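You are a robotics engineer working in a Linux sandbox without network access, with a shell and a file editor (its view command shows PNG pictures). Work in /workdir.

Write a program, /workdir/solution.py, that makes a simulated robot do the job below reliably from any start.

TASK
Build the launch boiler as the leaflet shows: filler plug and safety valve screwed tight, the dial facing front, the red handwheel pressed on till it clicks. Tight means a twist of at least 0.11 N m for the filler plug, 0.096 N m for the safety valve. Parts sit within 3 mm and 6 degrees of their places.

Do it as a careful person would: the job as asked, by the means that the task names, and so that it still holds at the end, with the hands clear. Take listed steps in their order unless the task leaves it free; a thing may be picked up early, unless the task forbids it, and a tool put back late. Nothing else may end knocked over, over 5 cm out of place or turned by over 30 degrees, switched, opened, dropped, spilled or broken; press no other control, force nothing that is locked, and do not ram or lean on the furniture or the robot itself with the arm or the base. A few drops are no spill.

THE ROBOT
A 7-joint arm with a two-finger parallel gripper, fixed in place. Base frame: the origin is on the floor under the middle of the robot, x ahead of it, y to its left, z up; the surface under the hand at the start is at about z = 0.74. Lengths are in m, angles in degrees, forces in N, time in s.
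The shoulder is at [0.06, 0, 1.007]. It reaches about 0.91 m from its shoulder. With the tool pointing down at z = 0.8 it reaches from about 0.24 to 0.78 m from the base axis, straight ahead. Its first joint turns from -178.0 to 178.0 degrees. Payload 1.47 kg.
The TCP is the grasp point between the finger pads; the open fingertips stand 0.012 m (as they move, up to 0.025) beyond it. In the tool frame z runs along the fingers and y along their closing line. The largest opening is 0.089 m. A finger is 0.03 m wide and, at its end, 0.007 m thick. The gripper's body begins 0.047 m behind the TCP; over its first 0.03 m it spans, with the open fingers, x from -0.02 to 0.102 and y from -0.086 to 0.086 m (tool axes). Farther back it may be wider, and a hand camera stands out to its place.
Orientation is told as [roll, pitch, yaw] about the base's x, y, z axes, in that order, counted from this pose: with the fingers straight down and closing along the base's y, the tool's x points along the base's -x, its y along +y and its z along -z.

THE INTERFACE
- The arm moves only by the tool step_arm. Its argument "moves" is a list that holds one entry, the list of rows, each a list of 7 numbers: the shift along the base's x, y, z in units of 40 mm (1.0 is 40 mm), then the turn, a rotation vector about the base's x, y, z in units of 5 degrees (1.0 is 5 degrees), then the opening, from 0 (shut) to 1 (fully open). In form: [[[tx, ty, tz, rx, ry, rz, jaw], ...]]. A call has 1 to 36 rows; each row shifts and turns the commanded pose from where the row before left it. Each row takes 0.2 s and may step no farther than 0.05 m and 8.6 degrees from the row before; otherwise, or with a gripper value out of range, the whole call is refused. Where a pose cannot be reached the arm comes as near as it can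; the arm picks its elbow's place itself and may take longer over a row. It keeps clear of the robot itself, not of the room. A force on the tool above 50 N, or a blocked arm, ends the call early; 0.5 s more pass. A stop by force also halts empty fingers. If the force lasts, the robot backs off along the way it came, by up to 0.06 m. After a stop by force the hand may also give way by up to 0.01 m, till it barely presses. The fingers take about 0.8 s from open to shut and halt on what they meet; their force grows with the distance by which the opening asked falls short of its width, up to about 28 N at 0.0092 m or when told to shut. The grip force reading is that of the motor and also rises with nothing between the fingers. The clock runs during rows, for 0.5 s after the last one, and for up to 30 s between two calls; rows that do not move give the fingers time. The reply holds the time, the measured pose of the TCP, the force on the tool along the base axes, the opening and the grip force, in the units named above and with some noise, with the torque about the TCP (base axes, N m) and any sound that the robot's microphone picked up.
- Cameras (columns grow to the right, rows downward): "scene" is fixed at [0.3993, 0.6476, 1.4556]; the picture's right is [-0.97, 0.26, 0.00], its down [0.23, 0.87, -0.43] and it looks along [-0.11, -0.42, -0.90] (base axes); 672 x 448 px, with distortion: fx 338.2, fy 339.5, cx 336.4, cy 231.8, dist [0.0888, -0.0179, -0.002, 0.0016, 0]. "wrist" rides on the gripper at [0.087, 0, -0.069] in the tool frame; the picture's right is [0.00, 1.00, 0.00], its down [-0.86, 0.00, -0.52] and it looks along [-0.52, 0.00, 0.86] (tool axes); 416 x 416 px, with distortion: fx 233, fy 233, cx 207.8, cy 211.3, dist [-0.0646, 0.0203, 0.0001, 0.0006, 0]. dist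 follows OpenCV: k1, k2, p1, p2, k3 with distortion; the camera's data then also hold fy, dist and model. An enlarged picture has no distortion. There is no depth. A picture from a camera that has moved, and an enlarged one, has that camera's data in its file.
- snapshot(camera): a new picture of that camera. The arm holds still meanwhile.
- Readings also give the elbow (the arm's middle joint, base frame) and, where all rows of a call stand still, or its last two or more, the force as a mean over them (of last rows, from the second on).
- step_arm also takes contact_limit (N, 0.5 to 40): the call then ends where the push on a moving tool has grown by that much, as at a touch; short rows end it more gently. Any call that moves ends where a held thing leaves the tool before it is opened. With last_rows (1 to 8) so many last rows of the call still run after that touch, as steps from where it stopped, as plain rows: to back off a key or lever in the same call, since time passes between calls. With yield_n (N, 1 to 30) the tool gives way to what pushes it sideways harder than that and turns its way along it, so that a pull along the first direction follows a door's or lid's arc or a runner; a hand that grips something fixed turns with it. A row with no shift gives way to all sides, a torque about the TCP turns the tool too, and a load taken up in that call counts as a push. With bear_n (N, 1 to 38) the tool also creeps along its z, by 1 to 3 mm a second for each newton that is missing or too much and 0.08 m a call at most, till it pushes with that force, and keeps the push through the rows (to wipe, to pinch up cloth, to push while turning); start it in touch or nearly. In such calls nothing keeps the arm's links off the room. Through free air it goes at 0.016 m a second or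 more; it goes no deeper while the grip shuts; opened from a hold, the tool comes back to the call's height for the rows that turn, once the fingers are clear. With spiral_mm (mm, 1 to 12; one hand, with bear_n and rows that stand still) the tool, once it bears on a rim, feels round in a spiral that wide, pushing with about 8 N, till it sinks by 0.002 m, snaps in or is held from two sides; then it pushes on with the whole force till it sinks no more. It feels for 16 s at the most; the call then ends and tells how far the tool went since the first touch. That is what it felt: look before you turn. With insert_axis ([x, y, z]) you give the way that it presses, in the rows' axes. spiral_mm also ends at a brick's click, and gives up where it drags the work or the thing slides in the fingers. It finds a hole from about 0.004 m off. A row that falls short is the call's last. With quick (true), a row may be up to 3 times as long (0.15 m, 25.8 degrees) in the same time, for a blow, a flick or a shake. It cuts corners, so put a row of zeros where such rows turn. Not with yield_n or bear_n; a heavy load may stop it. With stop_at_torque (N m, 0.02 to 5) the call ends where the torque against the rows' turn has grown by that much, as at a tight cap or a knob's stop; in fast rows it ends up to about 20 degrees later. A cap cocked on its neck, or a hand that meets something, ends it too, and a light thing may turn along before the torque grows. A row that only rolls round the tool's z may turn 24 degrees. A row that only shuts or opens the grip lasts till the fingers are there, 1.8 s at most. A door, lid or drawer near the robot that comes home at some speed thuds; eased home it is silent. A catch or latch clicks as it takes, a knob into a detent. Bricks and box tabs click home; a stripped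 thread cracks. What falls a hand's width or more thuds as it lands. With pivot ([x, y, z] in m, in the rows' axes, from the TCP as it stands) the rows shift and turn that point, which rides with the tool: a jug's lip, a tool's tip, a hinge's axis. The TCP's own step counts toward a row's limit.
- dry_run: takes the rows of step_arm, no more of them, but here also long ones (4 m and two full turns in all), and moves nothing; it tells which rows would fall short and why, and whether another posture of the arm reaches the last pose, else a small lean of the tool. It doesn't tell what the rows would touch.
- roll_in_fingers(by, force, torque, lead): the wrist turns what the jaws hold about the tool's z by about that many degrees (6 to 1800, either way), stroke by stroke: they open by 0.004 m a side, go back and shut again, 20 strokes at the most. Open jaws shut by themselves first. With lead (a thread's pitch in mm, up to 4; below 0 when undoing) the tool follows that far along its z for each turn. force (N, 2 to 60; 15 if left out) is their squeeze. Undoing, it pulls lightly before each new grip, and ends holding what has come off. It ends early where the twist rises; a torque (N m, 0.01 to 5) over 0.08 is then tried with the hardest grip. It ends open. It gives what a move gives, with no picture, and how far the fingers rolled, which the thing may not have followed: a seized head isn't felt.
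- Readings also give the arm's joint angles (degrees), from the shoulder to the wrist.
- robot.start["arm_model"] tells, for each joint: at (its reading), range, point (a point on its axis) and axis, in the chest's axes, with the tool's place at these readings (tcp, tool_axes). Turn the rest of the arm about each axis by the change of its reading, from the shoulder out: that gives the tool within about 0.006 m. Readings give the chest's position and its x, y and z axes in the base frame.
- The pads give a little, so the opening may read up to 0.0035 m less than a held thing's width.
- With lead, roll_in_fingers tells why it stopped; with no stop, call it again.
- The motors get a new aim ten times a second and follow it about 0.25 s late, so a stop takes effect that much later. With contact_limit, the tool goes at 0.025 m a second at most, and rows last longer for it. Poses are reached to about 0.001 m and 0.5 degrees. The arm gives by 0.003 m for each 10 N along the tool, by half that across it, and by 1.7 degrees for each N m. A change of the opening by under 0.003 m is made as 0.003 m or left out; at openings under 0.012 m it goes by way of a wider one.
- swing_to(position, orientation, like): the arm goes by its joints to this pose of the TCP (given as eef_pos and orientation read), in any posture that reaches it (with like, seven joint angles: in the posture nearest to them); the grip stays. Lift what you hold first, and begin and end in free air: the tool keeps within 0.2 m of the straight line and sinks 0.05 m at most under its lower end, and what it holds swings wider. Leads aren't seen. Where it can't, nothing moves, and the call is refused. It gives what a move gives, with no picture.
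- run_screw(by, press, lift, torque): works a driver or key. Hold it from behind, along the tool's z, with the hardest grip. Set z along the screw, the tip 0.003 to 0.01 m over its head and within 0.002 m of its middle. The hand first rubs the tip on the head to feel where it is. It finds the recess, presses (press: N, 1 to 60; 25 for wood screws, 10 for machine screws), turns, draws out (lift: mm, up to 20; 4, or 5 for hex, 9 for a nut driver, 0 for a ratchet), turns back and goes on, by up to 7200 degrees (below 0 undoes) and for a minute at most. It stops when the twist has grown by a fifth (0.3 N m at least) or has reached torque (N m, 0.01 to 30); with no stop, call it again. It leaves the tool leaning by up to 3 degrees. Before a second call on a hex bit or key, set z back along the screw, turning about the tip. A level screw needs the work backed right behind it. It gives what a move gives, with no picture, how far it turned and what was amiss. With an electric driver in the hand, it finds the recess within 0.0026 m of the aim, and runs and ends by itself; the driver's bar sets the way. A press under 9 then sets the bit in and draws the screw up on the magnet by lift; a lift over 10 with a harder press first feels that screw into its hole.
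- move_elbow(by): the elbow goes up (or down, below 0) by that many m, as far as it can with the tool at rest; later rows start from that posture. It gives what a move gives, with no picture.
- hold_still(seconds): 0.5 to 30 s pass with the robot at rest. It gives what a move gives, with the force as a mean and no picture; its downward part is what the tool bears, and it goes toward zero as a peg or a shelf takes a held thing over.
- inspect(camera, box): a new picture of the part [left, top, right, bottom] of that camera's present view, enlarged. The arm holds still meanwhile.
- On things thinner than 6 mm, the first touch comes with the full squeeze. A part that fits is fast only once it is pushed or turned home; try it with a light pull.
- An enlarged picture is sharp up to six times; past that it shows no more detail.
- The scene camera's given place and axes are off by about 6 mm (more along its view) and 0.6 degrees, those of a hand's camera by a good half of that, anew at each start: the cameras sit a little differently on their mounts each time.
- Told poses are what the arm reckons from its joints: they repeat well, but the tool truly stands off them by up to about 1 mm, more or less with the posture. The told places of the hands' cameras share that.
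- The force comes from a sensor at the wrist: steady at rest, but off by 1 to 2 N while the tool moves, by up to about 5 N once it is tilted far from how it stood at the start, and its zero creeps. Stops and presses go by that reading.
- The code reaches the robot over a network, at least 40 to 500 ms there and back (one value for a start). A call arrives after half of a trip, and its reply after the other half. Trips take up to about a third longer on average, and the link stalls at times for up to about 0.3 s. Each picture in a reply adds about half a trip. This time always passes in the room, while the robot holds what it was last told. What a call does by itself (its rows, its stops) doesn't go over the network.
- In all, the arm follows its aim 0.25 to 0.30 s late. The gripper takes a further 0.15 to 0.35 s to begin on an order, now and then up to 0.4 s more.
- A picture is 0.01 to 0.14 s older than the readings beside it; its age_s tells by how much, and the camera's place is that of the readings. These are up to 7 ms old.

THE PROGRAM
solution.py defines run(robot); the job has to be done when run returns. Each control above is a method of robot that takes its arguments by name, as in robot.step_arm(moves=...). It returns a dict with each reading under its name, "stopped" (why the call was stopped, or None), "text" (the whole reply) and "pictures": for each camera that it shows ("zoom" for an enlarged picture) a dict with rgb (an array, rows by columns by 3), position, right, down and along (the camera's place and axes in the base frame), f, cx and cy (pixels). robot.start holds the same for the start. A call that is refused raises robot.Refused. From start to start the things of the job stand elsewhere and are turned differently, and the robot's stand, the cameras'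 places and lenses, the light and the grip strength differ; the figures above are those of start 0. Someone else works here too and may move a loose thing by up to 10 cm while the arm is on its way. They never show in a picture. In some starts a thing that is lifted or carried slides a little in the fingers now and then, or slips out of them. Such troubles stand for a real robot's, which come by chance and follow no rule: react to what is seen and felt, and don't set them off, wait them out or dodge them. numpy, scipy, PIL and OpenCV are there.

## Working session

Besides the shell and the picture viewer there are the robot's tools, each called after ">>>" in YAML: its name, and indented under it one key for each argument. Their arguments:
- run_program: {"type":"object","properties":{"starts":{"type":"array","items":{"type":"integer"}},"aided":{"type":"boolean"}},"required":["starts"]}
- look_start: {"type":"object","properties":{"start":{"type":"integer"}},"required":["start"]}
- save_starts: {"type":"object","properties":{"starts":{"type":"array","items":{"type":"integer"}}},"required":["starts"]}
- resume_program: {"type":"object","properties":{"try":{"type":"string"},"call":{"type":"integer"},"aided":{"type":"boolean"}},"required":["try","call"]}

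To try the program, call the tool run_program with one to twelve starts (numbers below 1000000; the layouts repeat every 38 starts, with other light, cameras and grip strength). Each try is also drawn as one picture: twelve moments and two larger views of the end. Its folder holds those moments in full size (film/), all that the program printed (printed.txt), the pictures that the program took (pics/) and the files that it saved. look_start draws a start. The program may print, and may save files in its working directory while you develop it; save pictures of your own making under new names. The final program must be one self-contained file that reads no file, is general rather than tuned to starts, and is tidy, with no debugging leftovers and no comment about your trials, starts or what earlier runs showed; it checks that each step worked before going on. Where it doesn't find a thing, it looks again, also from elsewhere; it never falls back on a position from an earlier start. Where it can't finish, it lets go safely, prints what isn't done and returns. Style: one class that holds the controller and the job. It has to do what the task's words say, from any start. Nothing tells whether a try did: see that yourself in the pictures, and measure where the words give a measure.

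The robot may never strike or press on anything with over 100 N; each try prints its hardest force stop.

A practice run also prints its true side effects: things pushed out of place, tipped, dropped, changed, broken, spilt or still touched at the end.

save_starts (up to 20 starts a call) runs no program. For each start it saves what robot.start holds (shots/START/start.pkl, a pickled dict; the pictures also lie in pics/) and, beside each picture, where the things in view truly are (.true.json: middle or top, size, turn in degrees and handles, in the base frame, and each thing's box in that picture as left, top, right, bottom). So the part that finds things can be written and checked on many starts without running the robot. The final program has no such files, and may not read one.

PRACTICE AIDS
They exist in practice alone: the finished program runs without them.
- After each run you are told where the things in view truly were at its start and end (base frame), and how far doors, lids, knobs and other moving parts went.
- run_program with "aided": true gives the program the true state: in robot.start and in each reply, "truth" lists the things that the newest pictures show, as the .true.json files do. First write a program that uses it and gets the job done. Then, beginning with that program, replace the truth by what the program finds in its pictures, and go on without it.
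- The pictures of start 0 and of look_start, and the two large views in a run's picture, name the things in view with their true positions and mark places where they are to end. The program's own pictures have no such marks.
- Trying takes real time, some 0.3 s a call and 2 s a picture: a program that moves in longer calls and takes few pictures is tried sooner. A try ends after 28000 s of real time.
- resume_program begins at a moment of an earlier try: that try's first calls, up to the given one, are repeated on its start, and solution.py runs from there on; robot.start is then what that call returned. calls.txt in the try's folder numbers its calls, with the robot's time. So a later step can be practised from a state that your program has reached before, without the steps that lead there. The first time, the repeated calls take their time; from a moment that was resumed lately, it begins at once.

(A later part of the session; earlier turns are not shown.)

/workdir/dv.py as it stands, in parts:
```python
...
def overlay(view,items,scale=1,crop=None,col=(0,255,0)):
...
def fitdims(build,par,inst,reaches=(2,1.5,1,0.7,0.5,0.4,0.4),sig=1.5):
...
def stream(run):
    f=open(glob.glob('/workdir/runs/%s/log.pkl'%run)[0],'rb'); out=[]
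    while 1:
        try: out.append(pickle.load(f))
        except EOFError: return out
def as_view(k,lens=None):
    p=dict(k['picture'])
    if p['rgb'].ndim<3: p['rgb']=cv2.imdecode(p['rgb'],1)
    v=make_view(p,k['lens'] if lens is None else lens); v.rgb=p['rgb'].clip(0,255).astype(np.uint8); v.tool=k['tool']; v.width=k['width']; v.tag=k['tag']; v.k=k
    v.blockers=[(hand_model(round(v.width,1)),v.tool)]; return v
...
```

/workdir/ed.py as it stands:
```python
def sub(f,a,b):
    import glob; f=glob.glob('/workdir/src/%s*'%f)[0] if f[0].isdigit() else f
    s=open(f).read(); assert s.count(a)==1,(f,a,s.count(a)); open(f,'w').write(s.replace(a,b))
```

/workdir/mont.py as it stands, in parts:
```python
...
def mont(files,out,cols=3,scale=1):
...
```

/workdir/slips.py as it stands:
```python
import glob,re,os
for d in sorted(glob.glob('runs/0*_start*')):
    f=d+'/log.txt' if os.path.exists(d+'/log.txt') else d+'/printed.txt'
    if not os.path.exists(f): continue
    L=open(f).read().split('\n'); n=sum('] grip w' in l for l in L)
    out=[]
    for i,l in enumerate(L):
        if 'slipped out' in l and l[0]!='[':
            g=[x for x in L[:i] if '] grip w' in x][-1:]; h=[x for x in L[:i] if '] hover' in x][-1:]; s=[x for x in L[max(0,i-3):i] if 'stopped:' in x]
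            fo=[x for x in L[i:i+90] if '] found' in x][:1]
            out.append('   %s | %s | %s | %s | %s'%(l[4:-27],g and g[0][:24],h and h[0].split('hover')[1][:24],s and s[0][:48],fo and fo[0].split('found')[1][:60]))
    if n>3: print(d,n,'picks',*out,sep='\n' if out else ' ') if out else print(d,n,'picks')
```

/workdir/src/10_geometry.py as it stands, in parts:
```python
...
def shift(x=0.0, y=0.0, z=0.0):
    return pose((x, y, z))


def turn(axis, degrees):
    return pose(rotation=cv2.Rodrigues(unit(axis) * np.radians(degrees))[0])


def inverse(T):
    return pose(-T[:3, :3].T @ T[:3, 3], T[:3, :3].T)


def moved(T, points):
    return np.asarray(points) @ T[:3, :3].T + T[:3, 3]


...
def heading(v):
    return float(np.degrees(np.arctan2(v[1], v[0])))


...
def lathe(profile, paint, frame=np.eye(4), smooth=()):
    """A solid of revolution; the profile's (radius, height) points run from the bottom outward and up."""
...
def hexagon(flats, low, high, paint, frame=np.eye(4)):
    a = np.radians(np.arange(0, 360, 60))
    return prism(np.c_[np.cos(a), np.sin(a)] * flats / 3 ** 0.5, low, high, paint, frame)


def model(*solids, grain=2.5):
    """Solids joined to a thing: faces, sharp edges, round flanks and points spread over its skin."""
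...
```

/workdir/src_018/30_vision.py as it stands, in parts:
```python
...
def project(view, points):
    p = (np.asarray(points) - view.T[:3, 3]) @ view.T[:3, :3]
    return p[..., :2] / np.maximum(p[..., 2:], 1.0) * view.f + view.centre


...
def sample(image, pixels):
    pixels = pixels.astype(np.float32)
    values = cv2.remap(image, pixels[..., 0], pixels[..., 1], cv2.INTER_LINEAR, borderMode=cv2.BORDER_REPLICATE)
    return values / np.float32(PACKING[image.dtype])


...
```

```bash
cd /workdir && cut -c1-220 runs/019_start80/log.txt | grep -v '] lower' | head -190
```

```text
lens [ 0.7 -0.5  2.6] [ 0.37  0.35 -0.21] [514.6 395.7 765. ] [0.63 0.81 0.65]
[72 75s p25] found funnel (58.0 104.7 0.1 | 0.2 -98.0 36.7) s0.71 i0.90 o0.04
[72 75s p25] found separator (-279.5 62.7 64.2 | 179.1 76.8 -153.0) s0.64 i0.90 o0.03
[72 75s p25] found burner (-184.9 -195.5 -9.7 | 2.5 -13.7 -167.2) s0.50 i0.79 o0.06
[72 75s p25] found separator top (286.2 96.1 -0.1 | 1.6 -59.7 42.8) s0.56 i0.87 o0.09
[72 75s p25] found wheel (364.2 -22.8 10.7 | 178.5 64.3 125.1) s0.54 i0.92 o0.08
[72 75s p25] found dial (301.4 -22.5 -1.2 | 1.9 -178.8 -0.1) s0.61 i0.79 o0.07
[72 75s p25] found funnel top (147.5 121.8 -4.0 | 65.7 90.2 18.9) s0.63 i0.57 o0.00
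[72 75s p25] found valve (202.4 -85.7 6.3 | 87.3 18.8 108.7) s0.58 i0.82 o0.03
[72 75s p25] found plug (238.4 -22.9 1.1 | 3.2 176.2 46.0) s0.88 i0.95 o0.04
[72 75s p25] found wick (-108.4 -193.2 16.1 | 178.6 86.7 -149.7) s0.71 i0.64 o0.06
[72 75s p25] found wick (-99.4 -100.9 -0.3 | 0.2 -59.3 -134.9) s0.65 i0.66 o0.06
[72 75s p25] found dome (428.5 27.5 6.0 | 92.5 0.0 91.1) s0.47 i0.79 o0.00
[78 124s p28] located burner (-181.5 -191.2 -0.5 | 1.3 91.0 13.7) s0.79 i0.89 o0.04 moved 10.7
[78 124s p28] plan burner final cost 1.0 pitch 0 w30 open 43/43 tip [0.  0.  7.5] lean 1 0
[81 131s p29] hover (-180.8 -191.4 -0.5 | 1.1 108.4 13.6) s0.76 last 0.80
[86 139s p29] grip w30.1 of 30.0 28.5 [ 0.2 -0.6  0.2] [ 0.1 -0.3]
[90 148s p30] in hand s0.69 (-0.1 -0.0 2.3 | -0.0 0.0 -0.0)
[91 148s p31] assembly [-0.3  0.3 -0.3] yaw -0.03 bedplate [-0.  0. -0.] s0.63 n538
[107 170s p31] seated (0.8 -0.6 -1.0 | -0.4 -0.4 0.4) [ 0.  -0.9  2.9]
[115 189s p32] assembly [-0.2  0.7 -0.8] yaw 0.04 bedplate [-0.  0. -0.] s0.57 n718
[116 189s p33] sits burner (-0.4 -0.1 0.6 | -0.6 0.1 0.6) s0.73 n456
[116 189s p33] == done burner cpu 35
[122 207s p36] located wick 1 (-108.1 -193.3 16.5 | 179.8 -56.3 -134.9) s0.89 i0.80 o0.02 moved 0.6
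[122 207s p36] plan wick 1 final cost 2.7 pitch 0 w12 open 25/25 tip [0. 0. 8.] lean 0 0
[125 219s p37] hover (-108.2 -193.0 16.5 | 179.8 -81.4 -134.9) s0.89 last 0.89
[130 228s p37] grip w12.0 of 12.0 27.9 [ 0.2 -0.2  0.9] [ 0.2 -0. ]
[134 238s p38] in hand s0.83 (0.2 0.4 0.9 | -0.0 0.0 0.0)
[135 238s p39] assembly [-0.4 -1.   0.9] yaw 0.01 bedplate [ 0. -0.  0.] s0.56 n675 burner [-0.3 -0.1  0. ] s0.68 n577
[147 255s p39] seated (-0.1 -0.4 -0.5 | 0.1 -0.1 -0.2) [-1.1 -0.5  4.5]
[154 267s p40] assembly [-0.   0.5 -0.6] yaw -0.01 bedplate [-0. -0. -0.] s0.60 n625 burner [-0.   0.7  0. ] s0.68 n419
[155 267s p41] sits wick 1 (0.2 0.2 0.8 | -0.9 0.8 3.3) s0.89 n52
[155 267s p41] == done wick 1 cpu 44
[161 285s p44] located wick 2 (-99.5 -101.6 0.6 | 0.2 42.6 -134.9) s0.91 i0.75 o0.01 moved 1.2
[161 285s p44] plan wick 2 final cost 2.7 pitch 0 w12 open 25/25 tip [0. 0. 8.] lean 0 0
[164 298s p45] hover (-99.4 -101.3 0.1 | 0.2 41.7 -134.9) s0.92 last 0.94
[169 306s p45] grip w12.0 of 12.0 28.0 [ 0.2 -0.2  0.1] [ 0.1 -0.1]
[173 312s p46] in hand s0.89 (-0.0 0.3 -0.1 | -0.0 0.0 0.0)
[174 312s p47] assembly [-0.1 -0.5  0.5] yaw -0.00 bedplate [-0. -0. -0.] s0.53 n740 burner [ 0.4 -0.   0. ] s0.67 n535
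[186 330s p47] seated (0.0 -0.8 -0.2 | -0.6 0.0 0.8) [-0.7  0.2  3.2]
[193 341s p48] assembly [ 0.2  0.4 -0.6] yaw 0.06 bedplate [-0.  0. -0.] s0.49 n725 burner [-0. -0.  0.] s0.64 n371
[194 341s p49] sits wick 2 (0.2 0.2 0.8 | -0.7 0.7 2.8) s0.88 n52
[194 341s p49] == done wick 2 cpu 52
[200 358s p52] located saddle 1 (-157.9 39.8 -1.3 | 0.1 167.5 0.1) s0.92 i0.67 o0.04 moved 1.4
[200 358s p52] plan saddle 1 final cost 0.9 pitch 0 w12 open 25/25 tip [  0. -21.  27.] lean 0 0
[203 368s p53] hover (-158.2 39.2 -0.7 | 0.2 173.6 -0.0) s0.85 last 0.90
[209 378s p53] grip w12.0 of 12.0 28.1 [-0.6  0.5 -0.1] [-0.4 -0. ]
[213 387s p54] in hand s0.82 (-0.2 -0.2 0.2 | -0.1 0.0 0.1)
[214 387s p55] assembly [-0.1  0.   0.4] yaw -0.04 bedplate [-0. -0.  0.] s0.64 n800
[229 408s p55] seated (-0.4 -0.4 0.8 | 0.0 0.1 -0.1) [-0.6  0.2  3.8]
[236 420s p56] assembly [-0.1 -0.4  0.3] yaw 0.02 bedplate [ 0. -0.  0.] s0.50 n641
[237 420s p57] sits saddle 1 (-0.1 -0.0 -1.4 | -0.4 -0.2 0.5) s0.76 n260
[237 420s p57] == done saddle 1 cpu 54
[243 437s p60] located saddle 2 (-216.0 40.1 -1.6 | 0.0 -82.8 -0.1) s0.90 i0.81 o0.03 moved 1.6
[243 437s p60] plan saddle 2 final cost 0.9 pitch 0 w12 open 25/25 tip [-0. 21. 27.] lean 0 0
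[247 448s p61] hover (-216.2 40.1 -1.4 | 0.1 -118.7 -0.3) s0.81 last 0.65
[255 460s p61] grip w12.0 of 12.0 27.5 [-0.7  0.3  0. ] [0.2 0.1]
[259 467s p62] in hand s0.63 (0.0 0.6 -0.1 | 0.2 0.0 -0.3)
[260 467s p63] assembly [0.3 0.2 0.2] yaw -0.00 bedplate [0. 0. 0.] s0.54 n433
[286 502s p63] STUCK (-0.0 4.8 13.0 | 0.5 0.0 0.2) [-0.7 -0.4  5.3]
[290 508s p64] in hand s0.61 (0.1 -0.1 0.2 | -0.1 0.0 0.1)
[291 508s p65] assembly [-0.5 -0.6  0.1] yaw -0.00 bedplate [ 0. -0.  0.] s0.53 n443
[313 538s p65] STUCK (-0.0 0.5 13.2 | 0.0 -0.2 -0.1) [ 0.7 -1.6  5.5]
[317 544s p66] in hand s0.58 (-0.0 -0.0 -0.1 | 0.1 -0.0 0.0)
[318 544s p67] assembly [-0.1  0.1 -0.3] yaw -0.01 bedplate [-0. -0. -0.] s0.55 n441
[355 608s p67] STUCK (-0.1 -1.5 13.3 | -0.1 0.3 0.3) [-0.7 -0.3  5.4]
[359 614s p68] in hand s0.57 (0.0 -0.1 0.0 | -0.0 -0.0 0.0)
[360 614s p69] assembly [-0.   0.   0.1] yaw -0.00 bedplate [-0.  0.  0.] s0.54 n471
[399 682s p69] STUCK (0.7 -3.2 12.4 | 0.3 -0.1 -0.0) [0.3 0.9 4.4]
the saddle 2 did not go in
[404 690s p70] in hand s0.78 (-0.2 0.0 -1.8 | 0.9 -11.5 -0.5)
[405 692s p70] stopped: stopped in row 6: the force on the tool changed by as much as was asked; the commanded pose now lies on the row's line, as far along as the tool got [-0.6  0.2 -2.2]
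[431 735s p73] located saddle 2 (-212.8 39.9 12.3 | 97.8 174.5 1.2) s0.98 i0.74 o0.08 moved 48.8
[431 735s p73] plan saddle 2 via cost 8.0 pitch -82 w72 open 85/85 tip [-3.3 -0.  17.3] lean 15 77
[434 744s p74] hover (-212.8 39.6 13.6 | 97.5 174.5 -2.4) s0.91 last 0.78
[442 756s p74] grip w72.0 of 72.0 27.8 [-0.7  0.7 -0.2] [-0.3 -0.1]
[444 759s p74] travel: no clear way 620.3 [ 76.  58. -19.  55.   3.  75. -66.] 0
[448 771s p75] in hand s0.86 (2.4 -0.1 -0.0 | 0.1 1.6 -0.1)
[474 819s p78] located saddle 2 (352.8 -101.2 -1.3 | 0.2 136.4 134.7) s0.89 i0.88 o0.05 moved 3.0
[474 819s p78] plan saddle 2 final cost 0.8 pitch 0 w72 open 85/85 tip [-0.  0. 27.] lean 0 0
[478 834s p79] hover (352.2 -101.0 -0.1 | 0.2 -168.5 134.6) s0.80 last 0.75
[486 846s p79] grip w72.0 of 72.0 28.1 [-0.4  0.5 -0.4] [-0.7  0.1]
[491 861s p80] in hand s0.84 (-0.4 -0.2 2.0 | 0.0 -0.0 0.1)
[492 861s p81] assembly [ 1.5 -0.8 -0.5] yaw 0.03 bedplate [ 0.  0. -0.] s0.57 n638
[520 898s p81] STUCK (-0.8 -1.1 7.7 | 0.2 -0.1 -0.1) [0.7 1.2 5.3]
[524 903s p82] in hand s0.84 (-0.5 0.1 7.8 | -0.1 -0.1 0.1)
[525 903s p83] assembly [-0.2 -0.1 -0.2] yaw -0.03 bedplate [-0. -0. -0.] s0.50 n640
[527 905s p84] in hand s0.85 (-0.1 0.0 -0.0 | 0.0 0.0 0.1)
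[528 905s p85] assembly [ 0.2 -0.4 -0.2] yaw 0.01 bedplate [ 0. -0. -0.] s0.59 n717
[543 926s p85] seated (-0.4 -0.2 0.2 | 0.2 -0.2 0.2) [-0.3  0.2  3.3]
[551 946s p86] assembly [-0.6  1.4  0.1] yaw 0.02 bedplate [-0.  0.  0.] s0.62 n471
[552 946s p87] sits saddle 2 (-0.1 0.1 -0.5 | -0.0 -0.4 0.7) s0.73 n263
[552 946s p87] == done saddle 2 cpu 66
[558 963s p90] located shield 1 (-243.1 -52.2 0.1 | 0.2 85.5 -0.1) s0.74 i0.60 o0.60 moved 0.6
[558 963s p90] plan shield 1 final cost 0.8 pitch 0 w4 open 17/17 tip [ 0.  0. 25.] lean 0 0
[561 969s p91] hover (-243.1 -52.1 0.2 | 0.2 110.1 -0.1) s0.78 last 0.99
[569 982s p91] grip w4.0 of 4.0 25.5 [-0.4  0.4 -1. ] [-0.6  0. ]
[573 991s p92] in hand s0.93 (-0.0 -0.2 0.0 | -0.1 -0.0 0.1)
[574 991s p93] assembly [ 0.  -0.4  0.6] yaw 0.03 bedplate [ 0. -0.  0.] s0.60 n443
[587 1010s p93] seated (-0.0 -0.4 0.2 | 0.2 -0.2 0.0) [-1.  -0.5  4.4]
[595 1029s p94] assembly [-0.6  0.3 -0. ] yaw 0.04 bedplate [-0. -0. -0.] s0.61 n463
[596 1029s p95] sits shield 1 (0.2 -0.1 -1.6 | -0.8 0.1 0.1) s0.83 n368
[596 1029s p95] == done shield 1 cpu 68
[602 1047s p98] located shield 2 (-243.1 -104.9 0.3 | 0.9 67.8 0.2) s0.81 i0.60 o0.60 moved 1.6
[602 1047s p98] plan shield 2 final cost 0.8 pitch 0 w4 open 17/17 tip [ 0.  0. 25.] lean 1 0
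[605 1052s p99] hover (-242.9 -104.0 0.2 | 0.1 116.6 -0.1) s0.87 last 0.98
[612 1063s p99] grip w4.0 of 4.0 25.5 [-1.6 -1.2 -0.8] [-0.2  0.2]
[616 1071s p100] in hand s0.93 (-0.0 -0.1 0.0 | -0.1 0.0 0.2)
[617 1071s p101] assembly [ 0.6 -0.1  0.3] yaw -0.02 bedplate [0. 0. 0.] s0.66 n283
[631 1092s p101] seated (0.2 -0.5 -0.3 | -0.1 0.0 0.1) [-1.2 -0.4  4.4]
[639 1111s p102] assembly [-0.5 -0.2  0.1] yaw 0.01 bedplate [-0. -0.  0.] s0.59 n445
[640 1111s p103] sits shield 2 (-0.0 -0.1 -0.4 | 0.3 0.2 0.6) s0.63 n384
[640 1111s p103] == done shield 2 cpu 70
[646 1128s p106] located barrel (31.0 -146.1 32.7 | 0.4 -79.0 -0.0) s0.60 i0.75 o0.01 moved 0.6
[646 1128s p106] plan barrel final cost 1.3 pitch 0 w54 open 67/67 tip [13.8  0.  -6. ] lean 0 0
[649 1138s p107] hover (30.8 -146.1 32.8 | 0.2 -66.1 -0.0) s0.59 last 0.60
[654 1148s p107] grip w54.1 of 54.0 27.6 [-1.1 -0.2 -0.6] [0.  0.3]
[658 1155s p108] in hand s0.58 (-0.2 -0.0 -1.0 | -0.1 0.1 -0.2)
[659 1155s p109] assembly [-0.  0.  0.] yaw 0.00 bedplate [0. 0. 0.] s0.00 n0
[680 1186s p109] seated (0.9 -0.2 -0.7 | -0.0 0.2 -0.2) [ 0.4 -0.5  6.4]
[688 1203s p110] assembly [-0.3 -0.3 -0.1] yaw -0.01 bedplate [-0. -0. -0.] s0.51 n357
[689 1203s p111] sits barrel (0.2 -0.2 -1.5 | -0.9 0.1 -0.1) s0.55 n624
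[689 1203s p111] == done barrel cpu 78
[695 1220s p114] located plug (236.6 -22.9 1.5 | 0.7 -22.0 46.0) s0.97 i0.96 o0.06 moved 1.2
[695 1220s p114] plan plug final cost 1.7 pitch 0 w22 open 35/35 tip [ 0.  0. 12.] lean 1 0
[698 1230s p115] hover (236.9 -22.9 1.6 | 0.5 -20.0 46.0) s0.97 last 0.97
[703 1238s p115] grip w22.1 of 22.0 28.3 [-1.   1.5 -0.4] [0.3 0.1]
[707 1247s p116] in hand s0.76 (-0.3 0.1 -0.8 | 0.1 -0.0 0.0)
[708 1247s p117] assembly [ 0.2  0.3 -0.2] yaw -0.07 bedplate [-0. -0. -0.] s0.74 n118 barrel [0.9 0.1 0. ] s0.52 n529
[718 1262s p117] seated (-0.2 -0.4 0.7 | -0.0 0.3 -0.0) [-2.5 -0.4  3.5]
[726 1280s p118] assembly [-0.3 -0.8 -0.5] yaw 0.03 bedplate [ 0. -0. -0.] s0.36 n176 barrel [-0.1 -0.  -0. ] s0.61 n512
[727 1280s p119] sits plug (-0.0 0.1 0.4 | -0.8 -0.3 1.9) s0.99 n77
[731 1293s p120] assembly [ 0.1  1.4 -0.2] yaw 0.02 bedplate [-0.  0. -0.] s0.58 n182 barrel [ 0.6 -0.1  0. ] s0.52 n343
[737 1373s p120] roll (0.4 -1.0 4.8 | 0.3 -1.0 124.1) 61.0 the twist at the wrist rose to the torque asked for 1073.0 
[740 1377s p120] == done plug cpu 84
[746 1397s p123] located valve (202.1 -85.2 8.0 | 90.1 17.6 107.6) s0.74 i0.90 o0.04 moved 0.7
[746 1397s p123] plan valve via cost 2.7 pitch 90 w15 open 28/28 tip [-5.   0.   0.5] lean 0 0
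[750 1415s p124] hover (201.9 -85.3 8.1 | 89.2 17.6 107.6) s0.76 last 0.80
[758 1427s p124] grip w18.4 of 15.2 28.4 [ 0.2  0.4 -0.9] [0.1 0. ]
the fingers missed the valve
[767 1450s p127] located valve (202.0 -85.3 8.3 | 90.3 17.6 108.0) s0.72 i0.89 o0.04 moved 0.3
[767 1450s p127] plan valve via cost 2.9 pitch 82 w15 open 28/28 tip [-3.5  0.  -0.1] lean 8 8
[771 1467s p128] hover (202.0 -85.4 7.9 | 89.0 17.8 106.5) s0.74 last 0.80
[775 1474s p128] grip w18.4 of 15.2 27.4 [-0.4 -0.4 -0.7] [-0.2 -0.3]
the fingers missed the valve
[784 1496s p131] located valve (202.0 -85.1 7.9 | 90.2 17.6 -72.1) s0.73 i0.89 o0.04 moved 0.5
[784 1496s p131] plan valve via cost 3.1 pitch 90 w15 open 28/28 tip [-5.   0.   0.5] lean 0 0
[788 1515s p132] hover (201.8 -85.1 7.9 | 89.1 17.5 -74.3) s0.73 last 0.77
[793 1523s p132] grip w18.4 of 15.2 27.6 [-0.2 -0.1 -0.5] [-0.1 -0.3]
the fingers missed the valve
[802 1546s p135] located valve (202.0 -85.1 8.2 | 90.2 17.5 107.8) s0.73 i0.89 o0.04 moved 0.2
[802 1546s p135] plan valve via cost 3.2 pitch 75 w15 open 28/28 tip [-2.   0.  -0.7] lean 15 15
[806 1565s p136] hover (201.8 -85.2 8.1 | 89.1 17.8 106.5) s0.72 last 0.73
[814 1577s p136] grip w18.4 of 15.2 27.9 [-0.8 -0.7 -0.6] [-0.1 -0.4]
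the fingers missed the valve
[823 1600s p139] located valve (202.1 -85.0 7.9 | 90.0 17.9 -72.1) s0.73 i0.89 o0.04 moved 0.6
[823 1600s p139] plan valve via cost 3.4 pitch 82 w15 open 28/28 tip [-3.5  0.  -0.1] lean 8 8
[827 1617s p140] hover (201.9 -85.0 7.7 | 88.9 17.9 -73.7) s0.73 last 0.78
[832 1625s p140] grip w18.4 of 15.2 28.2 [-0.3 -0.7 -0.7] [ 0.  -0.2]
the fingers missed the valve
[841 1647s p143] located valve (202.2 -85.4 7.8 | 90.2 17.8 -71.9) s0.74 i0.89 o0.04 moved 0.6
[841 1647s p143] plan valve via cost 3.6 pitch 90 w15 open 28/28 tip [-5.   0.   0.5] lean 0 0
[845 1665s p144] hover (201.8 -85.4 7.9 | 88.9 17.9 -73.8) s0.74 last 0.81
[853 1677s p144] grip w18.4 of 15.2 28.0 [-0.6 -1.  -0.9] [-0.1 -0.5]
the fingers missed the valve
[862 1700s p147] located valve (202.1 -85.0 7.8 | 90.1 17.8 108.0) s0.73 i0.89 o0.04 moved 0.8
[862 1700s p147] plan valve via cost 3.7 pitch 75 w15 open 28/28 tip [-1.   0.  -0.5] lean 15 15
[866 1718s p148] hover (201.9 -85.2 7.9 | 89.2 18.1 107.0) s0.73 last 0.76
[874 1730s p148] grip w18.4 of 15.2 27.8 [-0.8 -0.4 -0.1] [0.1 0.7]
the fingers missed the valve
[883 1753s p151] located valve (202.6 -85.6 7.6 | 89.5 18.6 109.7) s0.75 i0.89 o0.04 moved 0.9
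[883 1753s p151] plan valve via cost 3.8 pitch 82 w15 open 28/28 tip [-3.5  0.  -0.1] lean 7 8
[887 1772s p152] hover (202.2 -85.7 7.9 | 88.7 18.7 111.4) s0.75 last 0.78
[893 1782s p152] grip w18.4 of 15.2 27.5 [-0.4 -0.5 -0.5] [-0.3  0.2]
the fingers missed the valve
[902 1804s p155] located valve (202.3 -85.8 7.9 | 89.6 18.7 108.0) s0.74 i0.89 o0.04 moved 0.6
[902 1804s p155] plan valve via cost 4.0 pitch 90 w15 open 28/28 tip [-5.   0.   0.5] lean 0 0
[906 1823s p156] hover (202.1 -85.5 7.3 | 88.5 18.7 106.4) s0.74 last 0.80
[911 1831s p156] grip w18.4 of 15.2 27.4 [-0.3 -0.2 -0.6] [0.2 0.4]
the fingers missed the valve
[920 1854s p159] located valve (201.8 -85.5 8.4 | 89.4 18.1 -73.1) s0.72 i0.89 o0.05 moved 0.7
[920 1854s p159] plan valve via cost 3.9 pitch 68 w15 open 28/28 tip [-0.1  0.   1. ] lean 22 23
[924 1872s p160] hover (201.9 -85.6 8.2 | 89.3 18.2 -73.0) s0.71 last 0.69
[930 1881s p160] grip w18.4 of 15.2 27.6 [-1.  -0.6 -0.3] [0.  0.2]
the fingers missed the valve
[939 1904s p163] located valve (202.1 -85.2 8.4 | 90.1 17.8 108.0) s0.73 i0.89 o0.04 moved 0.4
[939 1904s p163] plan valve via cost 3.9 pitch 98 w15 open 28/28 tip [-4.9  0.   1. ] lean 7 8
[943 1924s p164] hover (202.0 -85.3 7.9 | 88.7 18.0 106.2) s0.72 last 0.76
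[949 1933s p164] grip w16.3 of 15.2 28.1 [-1.   1.5  3.8] [ 0.  -0.1]
[954 1947s p165] in hand s0.81 (-2.0 -0.4 3.6 | 0.1 0.9 -0.6)
```

```bash
cd /workdir && cp -r src src_019 && python slips.py | cut -c1-230; cut -c1-220 runs/019_start93/log.txt | grep -v '] lower' | sed -n '/done barrel/,$p' | head -70
```

```text
runs/015_start19
13
picks
   burner | [88 158s p29] grip w30.0 |  (-129.5 -189.3 0.3 | 0. | [91 162s p29] stopped: stopped in row 4: the hel |  burner (-124.9 -191.4 1.0 | 1.7 -2.1 69.5) s0.62 i0.57 o0.0
   burner | [122 233s p36] grip w30. |  (-125.2 -191.7 1.2 | 0. | [125 239s p36] stopped: stopped in row 12: the h |  burner (-73.9 -83.0 7.1 | 9.5 -90.9 -149.4) s0.66 i0.69 o0.
runs/015_start23 19 picks
runs/018_start0
20
picks
   separator top | [782 1691s p143] grip w1 |  (283.5 -100.0 0.9 | 0.2 | [785 1696s p143] stopped: stopped in row 8: the  |  separator top (245.7 -58.9 0.8 | 0.6 -78.0 42.6) s0.72 i0.9
runs/018_start2 19 picks
runs/018_start20
20
picks
   saddle 1 | [208 400s p50] grip w11. |  (-158.2 39.3 0.6 | 0.1  | [211 406s p50] stopped: stopped in row 9: the he |  saddle (-107.2 36.4 6.3 | 81.9 -180.0 175.9) s0.84 i0.71 o0
runs/018_start23
20
picks
   burner | [91 175s p29] grip w30.0 |  (-170.0 -180.3 0.5 | 0. | [94 184s p29] stopped: stopped in row 25: the he |  burner (-82.3 -63.9 13.6 | 18.9 -104.8 69.5) s0.67 i0.74 o0
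runs/018_start25 18 picks
runs/018_start33 14 picks
runs/018_start4
13
picks
   valve | [575 1090s p117] grip w1 |  (202.6 -82.6 8.3 | 89.8 | [576 1091s p117] stopped: stopped in row 5: the  |  valve (202.7 -82.0 7.1 | 88.1 16.2 106.1) s0.61 i0.90 o0.06
runs/018_start5
22
picks
   plug | [443 844s p92] grip w22. |  (-130.1 -140.0 1.1 | 0. | [445 847s p92] stopped: stopped in row 3: the he |  plug (-129.9 -139.8 -0.4 | 4.1 -5.4 50.0) s0.84 i0.69 o0.06
   separator top | [809 1711s p161] grip w1 |  (134.0 109.1 -1.7 | 42. | [812 1717s p161] stopped: stopped in row 7: the  |  separator top (135.1 177.8 -2.7 | 38.6 -107.6 33.7) s0.63 i
runs/019_start107 22 picks
runs/019_start111 24 picks
runs/019_start76
6
picks
   shield 1 | [303 532s p69] grip w4.1 |  (-243.1 -50.2 0.4 | 1.9 | [306 537s p69] stopped: stopped in row 6: the he | []
runs/019_start77
17
picks
   bend | [924 1816s p168] grip w6 |  (296.5 -165.5 0.2 | 0.8 | [927 1824s p168] stopped: stopped in row 22: the |  bend (321.6 -30.1 6.5 | 91.3 173.1 -96.9) s0.53 i0.62 o0.03
runs/019_start80 34 picks
runs/019_start81
20
picks
   burner | [88 136s p29] grip w29.9 |  (-341.2 -145.0 -3.5 | 1 | [89 138s p29] stopped: stopped in row 5: the hel |  burner (-339.3 -142.9 -2.3 | 20.9 -177.4 109.3) s0.70 i0.91
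runs/019_start93
17
picks
   plug | [720 1433s p138] grip w2 |  (176.4 -123.7 11.4 | 90 | [723 1438s p138] stopped: stopped in row 5: the  |  plug (-6.0 -132.5 10.1 | 87.8 88.4 1.0) s0.45 i0.23 o0.07
runs/019_start95 9 picks
[457 855s p94] == done barrel cpu 65
[463 872s p97] located plug (262.5 -12.7 10.7 | 89.0 15.2 103.5) s0.92 i0.94 o0.10 moved 1.7
[463 872s p97] plan plug via cost 3.0 pitch 90 w22 open 35/35 tip [-6.  0.  1.] lean 1 0
[466 887s p98] hover (262.6 -12.7 11.2 | 89.1 15.2 103.6) s0.92 last 0.93
[472 896s p98] grip w21.8 of 22.0 28.4 [-0.5  0.3 -1. ] [-0.3  0.2]
[476 907s p99] in hand s0.93 (-0.2 0.1 -0.4 | -0.0 0.0 0.0)
[499 950s p102] located plug (174.7 -130.6 11.1 | 90.5 -118.9 -31.6) s0.92 i0.85 o0.03 moved 1.2
[499 950s p102] plan plug final cost 5.8 pitch 82 w22 open 35/35 tip [-6.4 -0.  24.3] lean 8 83
[502 964s p103] hover (175.0 -131.0 11.2 | 90.1 -119.0 -29.5) s0.92 last 0.94
[509 975s p103] grip w21.8 of 22.0 28.2 [-0.1  0.2 -0.7] [ 0.5 -0.2]
[513 985s p104] in hand s1.00 (-0.1 0.5 0.3 | 0.1 -0.0 0.0)
[514 985s p105] assembly [ 0.4 -0.2  0.3] yaw 0.00 bedplate [0. 0. 0.] s0.00 n0 barrel [1. 0. 0.] s0.86 n76
the boiler was not made out
[516 994s p106] in hand s0.91 (-0.0 -0.1 0.2 | 0.0 -0.0 -0.1)
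[540 1038s p109] located plug (174.4 -130.9 11.1 | 90.5 -119.2 -104.3) s0.94 i0.85 o0.04 moved 1.3
[540 1038s p109] plan plug final cost 6.2 pitch 82 w22 open 35/35 tip [-6.4 -0.  24.3] lean 8 83
[543 1052s p110] hover (174.7 -131.0 10.9 | 90.0 -119.2 -25.8) s0.92 last 0.93
[549 1061s p110] grip w21.8 of 22.0 28.0 [-0.1 -0.1 -0.4] [0.2 0.4]
[553 1072s p111] in hand s0.94 (-0.1 0.5 0.3 | 0.0 -0.0 0.0)
[554 1072s p112] assembly [ 0.6 -0.   0.1] yaw 0.00 bedplate [0. 0. 0.] s0.00 n0 barrel [0.9 0.  0. ] s0.87 n75
the boiler was not made out
[556 1081s p113] in hand s0.74 (0.0 -0.2 2.8 | 0.0 -0.0 -0.1)
[582 1127s p116] located plug (176.0 -127.9 11.2 | 90.5 -119.5 -116.3) s0.91 i0.86 o0.03 moved 5.8
[582 1127s p116] plan plug final cost 6.5 pitch 82 w22 open 35/35 tip [-6.4 -0.  24.3] lean 8 83
[585 1141s p117] hover (176.6 -128.2 11.0 | 90.1 -119.6 -96.4) s0.93 last 0.92
[593 1154s p117] grip w21.8 of 22.0 27.9 [ 0.4  0.  -0.8] [0.7 0.5]
[598 1166s p118] in hand s0.95 (-0.1 0.3 0.2 | -0.0 -0.0 -0.0)
[599 1166s p119] assembly [ 0.4 -0.1  0.2] yaw 0.00 bedplate [0. 0. 0.] s0.00 n0 barrel [0.7 0.  0. ] s0.88 n74
the boiler was not made out
[601 1174s p120] in hand s0.93 (-0.0 0.0 0.2 | 0.0 -0.0 0.1)
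[625 1218s p123] located plug (175.6 -127.1 11.0 | 90.5 -120.0 -32.8) s0.92 i0.86 o0.03 moved 1.0
[625 1218s p123] plan plug final cost 6.9 pitch 75 w22 open 35/35 tip [-4.7 -0.  20.1] lean 15 75
[628 1233s p124] hover (175.9 -127.4 11.0 | 90.1 -120.0 -30.4) s0.92 last 0.92
[636 1245s p124] grip w21.8 of 22.0 27.9 [ 0.4  0.2 -0.7] [-0.1  0.2]
[640 1256s p125] in hand s0.97 (-0.0 0.5 0.3 | 0.1 -0.0 0.0)
[641 1256s p126] assembly [ 0.5 -0.2  0.4] yaw 0.00 bedplate [0. 0. 0.] s0.00 n0 barrel [1.1 0.  0. ] s0.90 n78
the boiler was not made out
[644 1266s p127] in hand s0.90 (-0.1 -0.1 0.2 | 0.0 -0.0 -0.0)
[667 1310s p130] located plug (174.7 -127.2 11.0 | 90.5 -120.4 -141.0) s0.93 i0.85 o0.03 moved 1.3
[667 1310s p130] plan plug final cost 7.0 pitch 82 w22 open 35/35 tip [-6.4 -0.  24.3] lean 8 83
[670 1324s p131] hover (174.9 -127.5 10.9 | 90.0 -120.5 135.8) s0.92 last 0.93
[677 1335s p131] grip w21.8 of 22.0 28.4 [ 0.1 -0.1 -0.7] [ 0.  -0.2]
[682 1347s p132] in hand s0.85 (-0.0 0.1 0.1 | -0.0 0.0 0.0)
[683 1347s p133] assembly [ 0.5 -0.1  0.3] yaw 0.00 bedplate [0. 0. 0.] s0.00 n0 barrel [0.9 0.  0. ] s0.85 n74
the boiler was not made out
[687 1358s p134] in hand s0.72 (0.3 0.2 3.7 | -0.0 -0.0 0.1)
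[712 1403s p137] located plug (176.7 -123.0 11.2 | 90.5 -120.7 -33.3) s0.93 i0.86 o0.03 moved 5.9
[712 1403s p137] plan plug via cost 9.2 pitch 45 w22 open 35/35 tip [5.5 0.  8. ] lean 47 33
[715 1424s p138] hover (176.4 -123.7 11.4 | 90.1 -120.8 -31.3) s0.93 last 0.95
[720 1433s p138] grip w22.1 of 22.0 28.0 [-0.1 -0.2  1.3] [0.4 0.4]
[723 1438s p138] stopped: stopped in row 5: the held thing left the tool; the commanded pose is now the measured one [-0.6 -0.1  1.6]
the plug slipped out of the fingers
[726 1445s p139] assembly [0.2 0.  0.6] yaw -0.01 bedplate [-0. -0. -0.] s0.65 n368 barrel [0.3 0.  0. ] s0.70 n609
[727 1445s p140] sits burner (0.0 -0.8 3.6 | -6.3 0.3 -0.2) s0.92 n25
[728 1445s p141] sits wick 1 (0.0 0.0 0.0 | 0.0 0.0 0.0) s0.00 n0
[729 1445s p142] sits wick 2 (0.0 0.0 0.0 | 0.0 0.0 0.0) s0.00 n0
[730 1445s p143] sits saddle 1 (-0.3 0.0 1.1 | -0.4 0.2 -0.1) s0.79 n112
[731 1445s p144] sits saddle 2 (0.1 0.2 4.6 | -0.6 0.0 0.0) s0.92 n92
[732 1445s p145] sits shield 1 (0.0 0.0 0.0 | 0.0 0.0 0.0) s0.00 n0
[733 1445s p146] sits shield 2 (0.2 0.2 -0.2 | -0.0 0.4 -0.1) s0.78 n384
[734 1445s p147] sits barrel (-0.1 -0.0 -0.1 | -0.4 -0.0 -0.0) s0.70 n609
[738 1463s p148] assembly [ 0.1  0.1 -0.3] yaw 0.02 bedplate [ 0.  0. -0.] s0.75 n284 barrel [-0.3 -0.1  0. ] s0.74 n560
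[739 1463s p149] sits burner (-0.0 0.4 1.1 | 9.7 0.1 -0.3) s0.97 n54
[740 1463s p150] sits wick 1 (0.0 0.0 0.0 | 0.0 0.0 0.0) s0.00 n0
[741 1463s p151] sits wick 2 (0.0 0.0 0.0 | 0.0 0.0 0.0) s0.00 n0
[742 1463s p152] sits saddle 2 (-0.1 0.1 3.4 | 0.2 0.1 -0.3) s0.87 n101
[743 1463s p153] sits shield 1 (0.0 0.0 0.0 | 0.0 0.0 0.0) s0.00 n0
[746 1468s p154] assembly [-0.   0.1 -0.5] yaw -0.02 bedplate [ 0. -0. -0.] s0.69 n356 barrel [0.2 0.1 0. ] s0.66 n574
[747 1468s p155] sits burner (-0.1 0.1 0.4 | -0.3 -0.1 -0.1) s0.72 n42
[748 1468s p156] sits wick 1 (0.0 0.0 0.0 | 0.0 0.0 0.0) s0.00 n0
```

```bash
cd /workdir && cat > /tmp/e1.py <<'EOF'
import sys; sys.path.insert(0,'/workdir')
from ed import sub
sub('25',"((66, 118), (0, 19), (-112, -57)), ((30, 80), (0, 9), (-135, -75))])","((66, 118), (0, 19), (-112, -57)), ((30, 80), (0, 9), (-135, -75)),\n        ((-58, -30), (0, 28), (-118, -76))])")
sub('25',"least[0] - 52","least[0] - 58")
sub('20',"""    'wheel': model(lathe([(11.3, 0), (14.3, 0), (15.8, 1.5), (15.8, 7.5), (14.3, 9), (11.3, 9), (11.3, 0)], 'red', smooth=(6,)),
                   lathe([(3.1, 0), (6.4, 0), (6.4, 9), (3.1, 9), (3.1, 0)], 'red', smooth=(4,))),""",
"""    'wheel': model(lathe([(12.5, 0), (14.5, 0), (16, 1.5), (16, 7.3), (14.5, 8.8), (12.5, 8.8), (11.5, 7.8), (11.5, 1), (12.5, 0)],
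                         'red', smooth=(8,)),
                   lathe([(3.1, 0), (6.6, 0), (6.6, 8.8), (3.1, 8.8), (3.1, 0)], 'red', smooth=(4,))),""")
sub('20',"[(Y, 31.6)], 5.5","[(Y, 32)], 5.5")
sub('20',"shift(0, 0, 33.7)","shift(0, 0, 34.4)")
sub('20',"'wheel': 2.8}","'wheel': 2.0}")
sub('20',"[(Y, 6), (X, 46)]","[(Y, 6), (X, 46), (X, 51.55)]")
EOF
python /tmp/e1.py; cat > m13.py <<'EOF'
from off import *
inst=[]; ims=[]
for run in ('019_start80','019_start107','019_start111','019_start77'):
    S=stream(run); d=S[-1]; K=[k for k in S if 'picture' in k and k['tag']=='valve']
    T=K[3]['things']['valve']; B=K[3]['things']['board']
    vs=[as_view(k,d['lens']) for k in K[1:4]]
    for v in vs: v.play=0.5
    print(run,(inverse(B)@T)[:3,3],T[2,:3])
    if abs(T[2,2])<.3: T=T@turn(Z,heading(T[2,:2])+90)
    inst.append([T,vs,(2,2,2,3,3,10)])
def build(p): return model(lathe([(0, 0), (4, 0), (4, p.a)], 'brass'), hexagon(p.f, p.a, p.b, 'brass'),
                   lathe([(p.r, p.b), (p.r, 31.7), (3.7, 33.7), (1.4, 33.7)], 'brass'),
                   lathe([(1.4, 33.7), (1.4, 38.5), (2.5, 38.5), (2.5, 41), (0, 41)], 'steel'), grain=2)
sh=fitdims(build,dict(f=16,a=7.4,b=19.1,r=5.9),inst,sig=2)
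sh=build(SimpleNamespace(f=16,a=7.4,b=19.1,r=5.9))
for T,vs,_ in inst[:4]:
    for v in vs[:2]: ims.append(overlay(v,[(sh,T)],crop=(moved(T,sh.middle),26,400)))
mont(ims[:8],'v/a.png',4)
EOF
python m13.py
```

```text
019_start80 [202.14 -85.22   7.98] [-0.04  1.   -0.  ]
019_start107 [ 203.4  -118.39    8.28] [-0.89  0.46 -0.  ]
019_start111 [240.44 -37.51   8.24] [ 0.92  0.38 -0.02]
019_start77 [ 210.83 -103.71    8.35] [ 0.9  -0.44  0.01]
f=15.1 a=7.5 b=19.0 r=5.9 | sup [0.78, 0.78, 0.77, 0.79]
```

View /workdir/v/a.png

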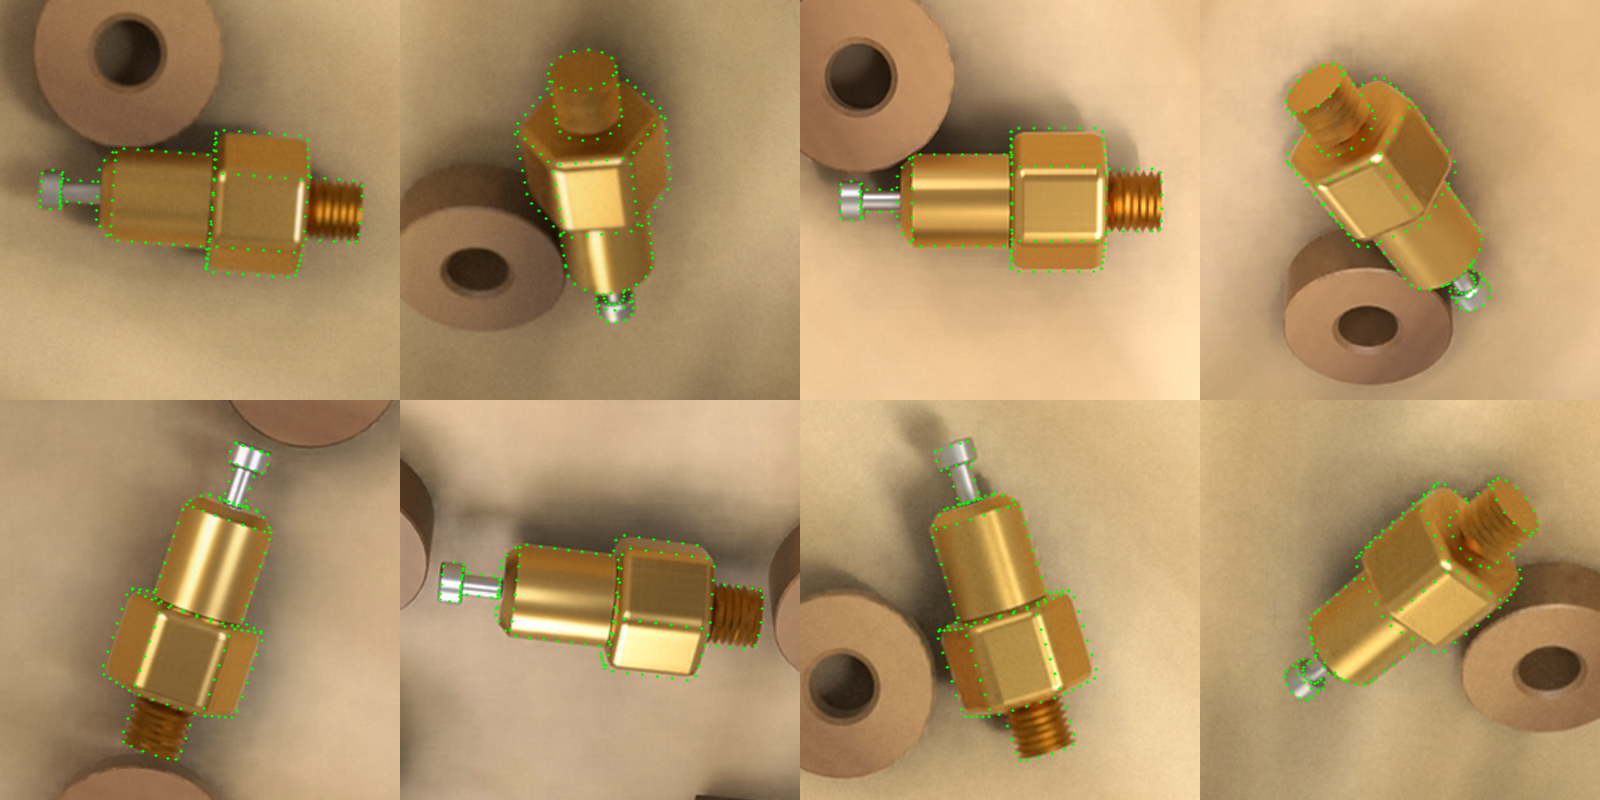

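```bash
cd /workdir && cat > t24.py <<'EOF'
from off import *
ims=[]
for run in ('019_start76','019_start80','019_start107','019_start111','019_start93','019_start95','019_start81','019_start77'):
    S=stream(run); d=S[-1]; K=[k for k in S if 'picture' in k]
    wood=next(c for c in S if 'checkpoint' in c)['state']['wood']
    k=[k for k in K if k['tag']=='shield 1'][0]; v=as_view(k,d['lens']); k2=[k for k in K if k['tag']=='shield 1'][2]; v2=as_view(k2,d['lens'])
    B=k['things']['board']; T=k['things']['shield 1']
    def at_(v,P):
        t=sample(v.tones,project(v,P)[None])[0]-wood
        return np.percentile(t,[10,50,90],axis=0).T.round(2).tolist()
    s=1 if moved(inverse(T),v2.T[:3,3])[1]>0 else -1
    face=moved(T,[(x,2*s,z) for x in range(-45,46,3) for z in (40,42,44,46)])
    print(run,'face',at_(v2,face)); 
    sw=as_view([k for k in K if k['tag']=='sweep'][0],d['lens'])
    print('   mat',at_(sw,moved(B,[(x,y,-12) for x in range(-420,-345,5) for y in range(-150,50,10)])))
    print('   bed',at_(as_view(K[5],d['lens']),moved(B,[(x,y,12) for x in range(85,120,3) for y in range(-40,40,5)])))
    ims.append(cv2.resize(v2.rgb[...,::-1],(400,400)))
mont(ims,'v/a.png',4)
EOF
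python t24.py
```

```text
019_start76 face [[-0.56, -0.46, -0.41], [0.05, 0.07, 0.09], [0.05, 0.07, 0.09]]
   mat [[-0.45, -0.08, 0.01], [-0.39, -0.37, 0.02], [-0.17, -0.16, 0.44]]
   bed [[-1.17, -1.07, -1.0], [-0.24, -0.22, -0.19], [-0.32, -0.31, -0.3]]
019_start80 face [[-0.34, -0.28, -0.18], [0.04, 0.06, 0.07], [0.06, 0.07, 0.09]]
   mat [[-0.09, -0.05, -0.01], [-0.4, -0.38, -0.37], [-0.18, -0.17, -0.15]]
   bed [[-1.02, -0.98, -0.93], [-0.23, -0.21, -0.18], [-0.3, -0.3, -0.28]]
019_start107 face [[-0.57, -0.52, -0.44], [0.01, 0.03, 0.06], [-0.04, 0.0, 0.07]]
   mat [[-0.13, -0.07, -0.05], [-0.39, -0.38, -0.36], [-0.16, -0.15, -0.14]]
   bed [[-1.13, -1.06, -0.65], [-0.21, -0.21, -0.21], [-0.29, -0.29, -0.28]]
019_start111 face [[-0.43, -0.4, -0.29], [0.03, 0.06, 0.06], [0.06, 0.08, 0.09]]
   mat [[-0.18, -0.13, -0.09], [-0.41, -0.4, -0.39], [-0.18, -0.17, -0.16]]
   bed [[-1.03, -1.01, -0.97], [-0.21, -0.2, -0.19], [-0.27, -0.27, -0.24]]
019_start93 face [[-0.41, -0.39, -0.32], [0.07, 0.09, 0.11], [0.07, 0.08, 0.09]]
   mat [[-0.2, -0.08, 0.06], [-0.41, -0.38, 0.06], [-0.18, -0.16, 0.48]]
   bed [[-1.1, -1.06, -1.03], [-0.22, -0.2, -0.18], [-0.32, -0.31, -0.29]]
019_start95 face [[-0.51, -0.42, -0.34], [0.04, 0.05, 0.06], [0.06, 0.07, 0.08]]
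   mat [[-0.29, -0.04, -0.01], [-0.39, -0.38, 0.08], [-0.18, -0.17, 0.37]]
   bed [[-1.19, -1.12, -1.08], [-0.2, -0.19, -0.18], [-0.29, -0.28, -0.28]]
019_start81 face [[-0.47, -0.41, -0.35], [0.04, 0.06, 0.08], [0.08, 0.09, 0.1]]
   mat [[-0.48, -0.1, -0.06], [-0.39, -0.37, 0.17], [-0.16, -0.15, 0.6]]
   bed [[-1.27, -1.2, -1.15], [-0.23, -0.2, -0.2], [-0.29, -0.29, -0.27]]
019_start77 face [[-0.5, -0.45, -0.39], [0.04, 0.05, 0.07], [0.06, 0.07, 0.09]]
   mat [[-0.11, -0.07, -0.04], [-0.39, -0.37, -0.35], [-0.16, -0.16, -0.14]]
   bed [[-1.2, -1.1, -0.52], [-0.22, -0.21, -0.19], [-0.3, -0.29, -0.28]]
```

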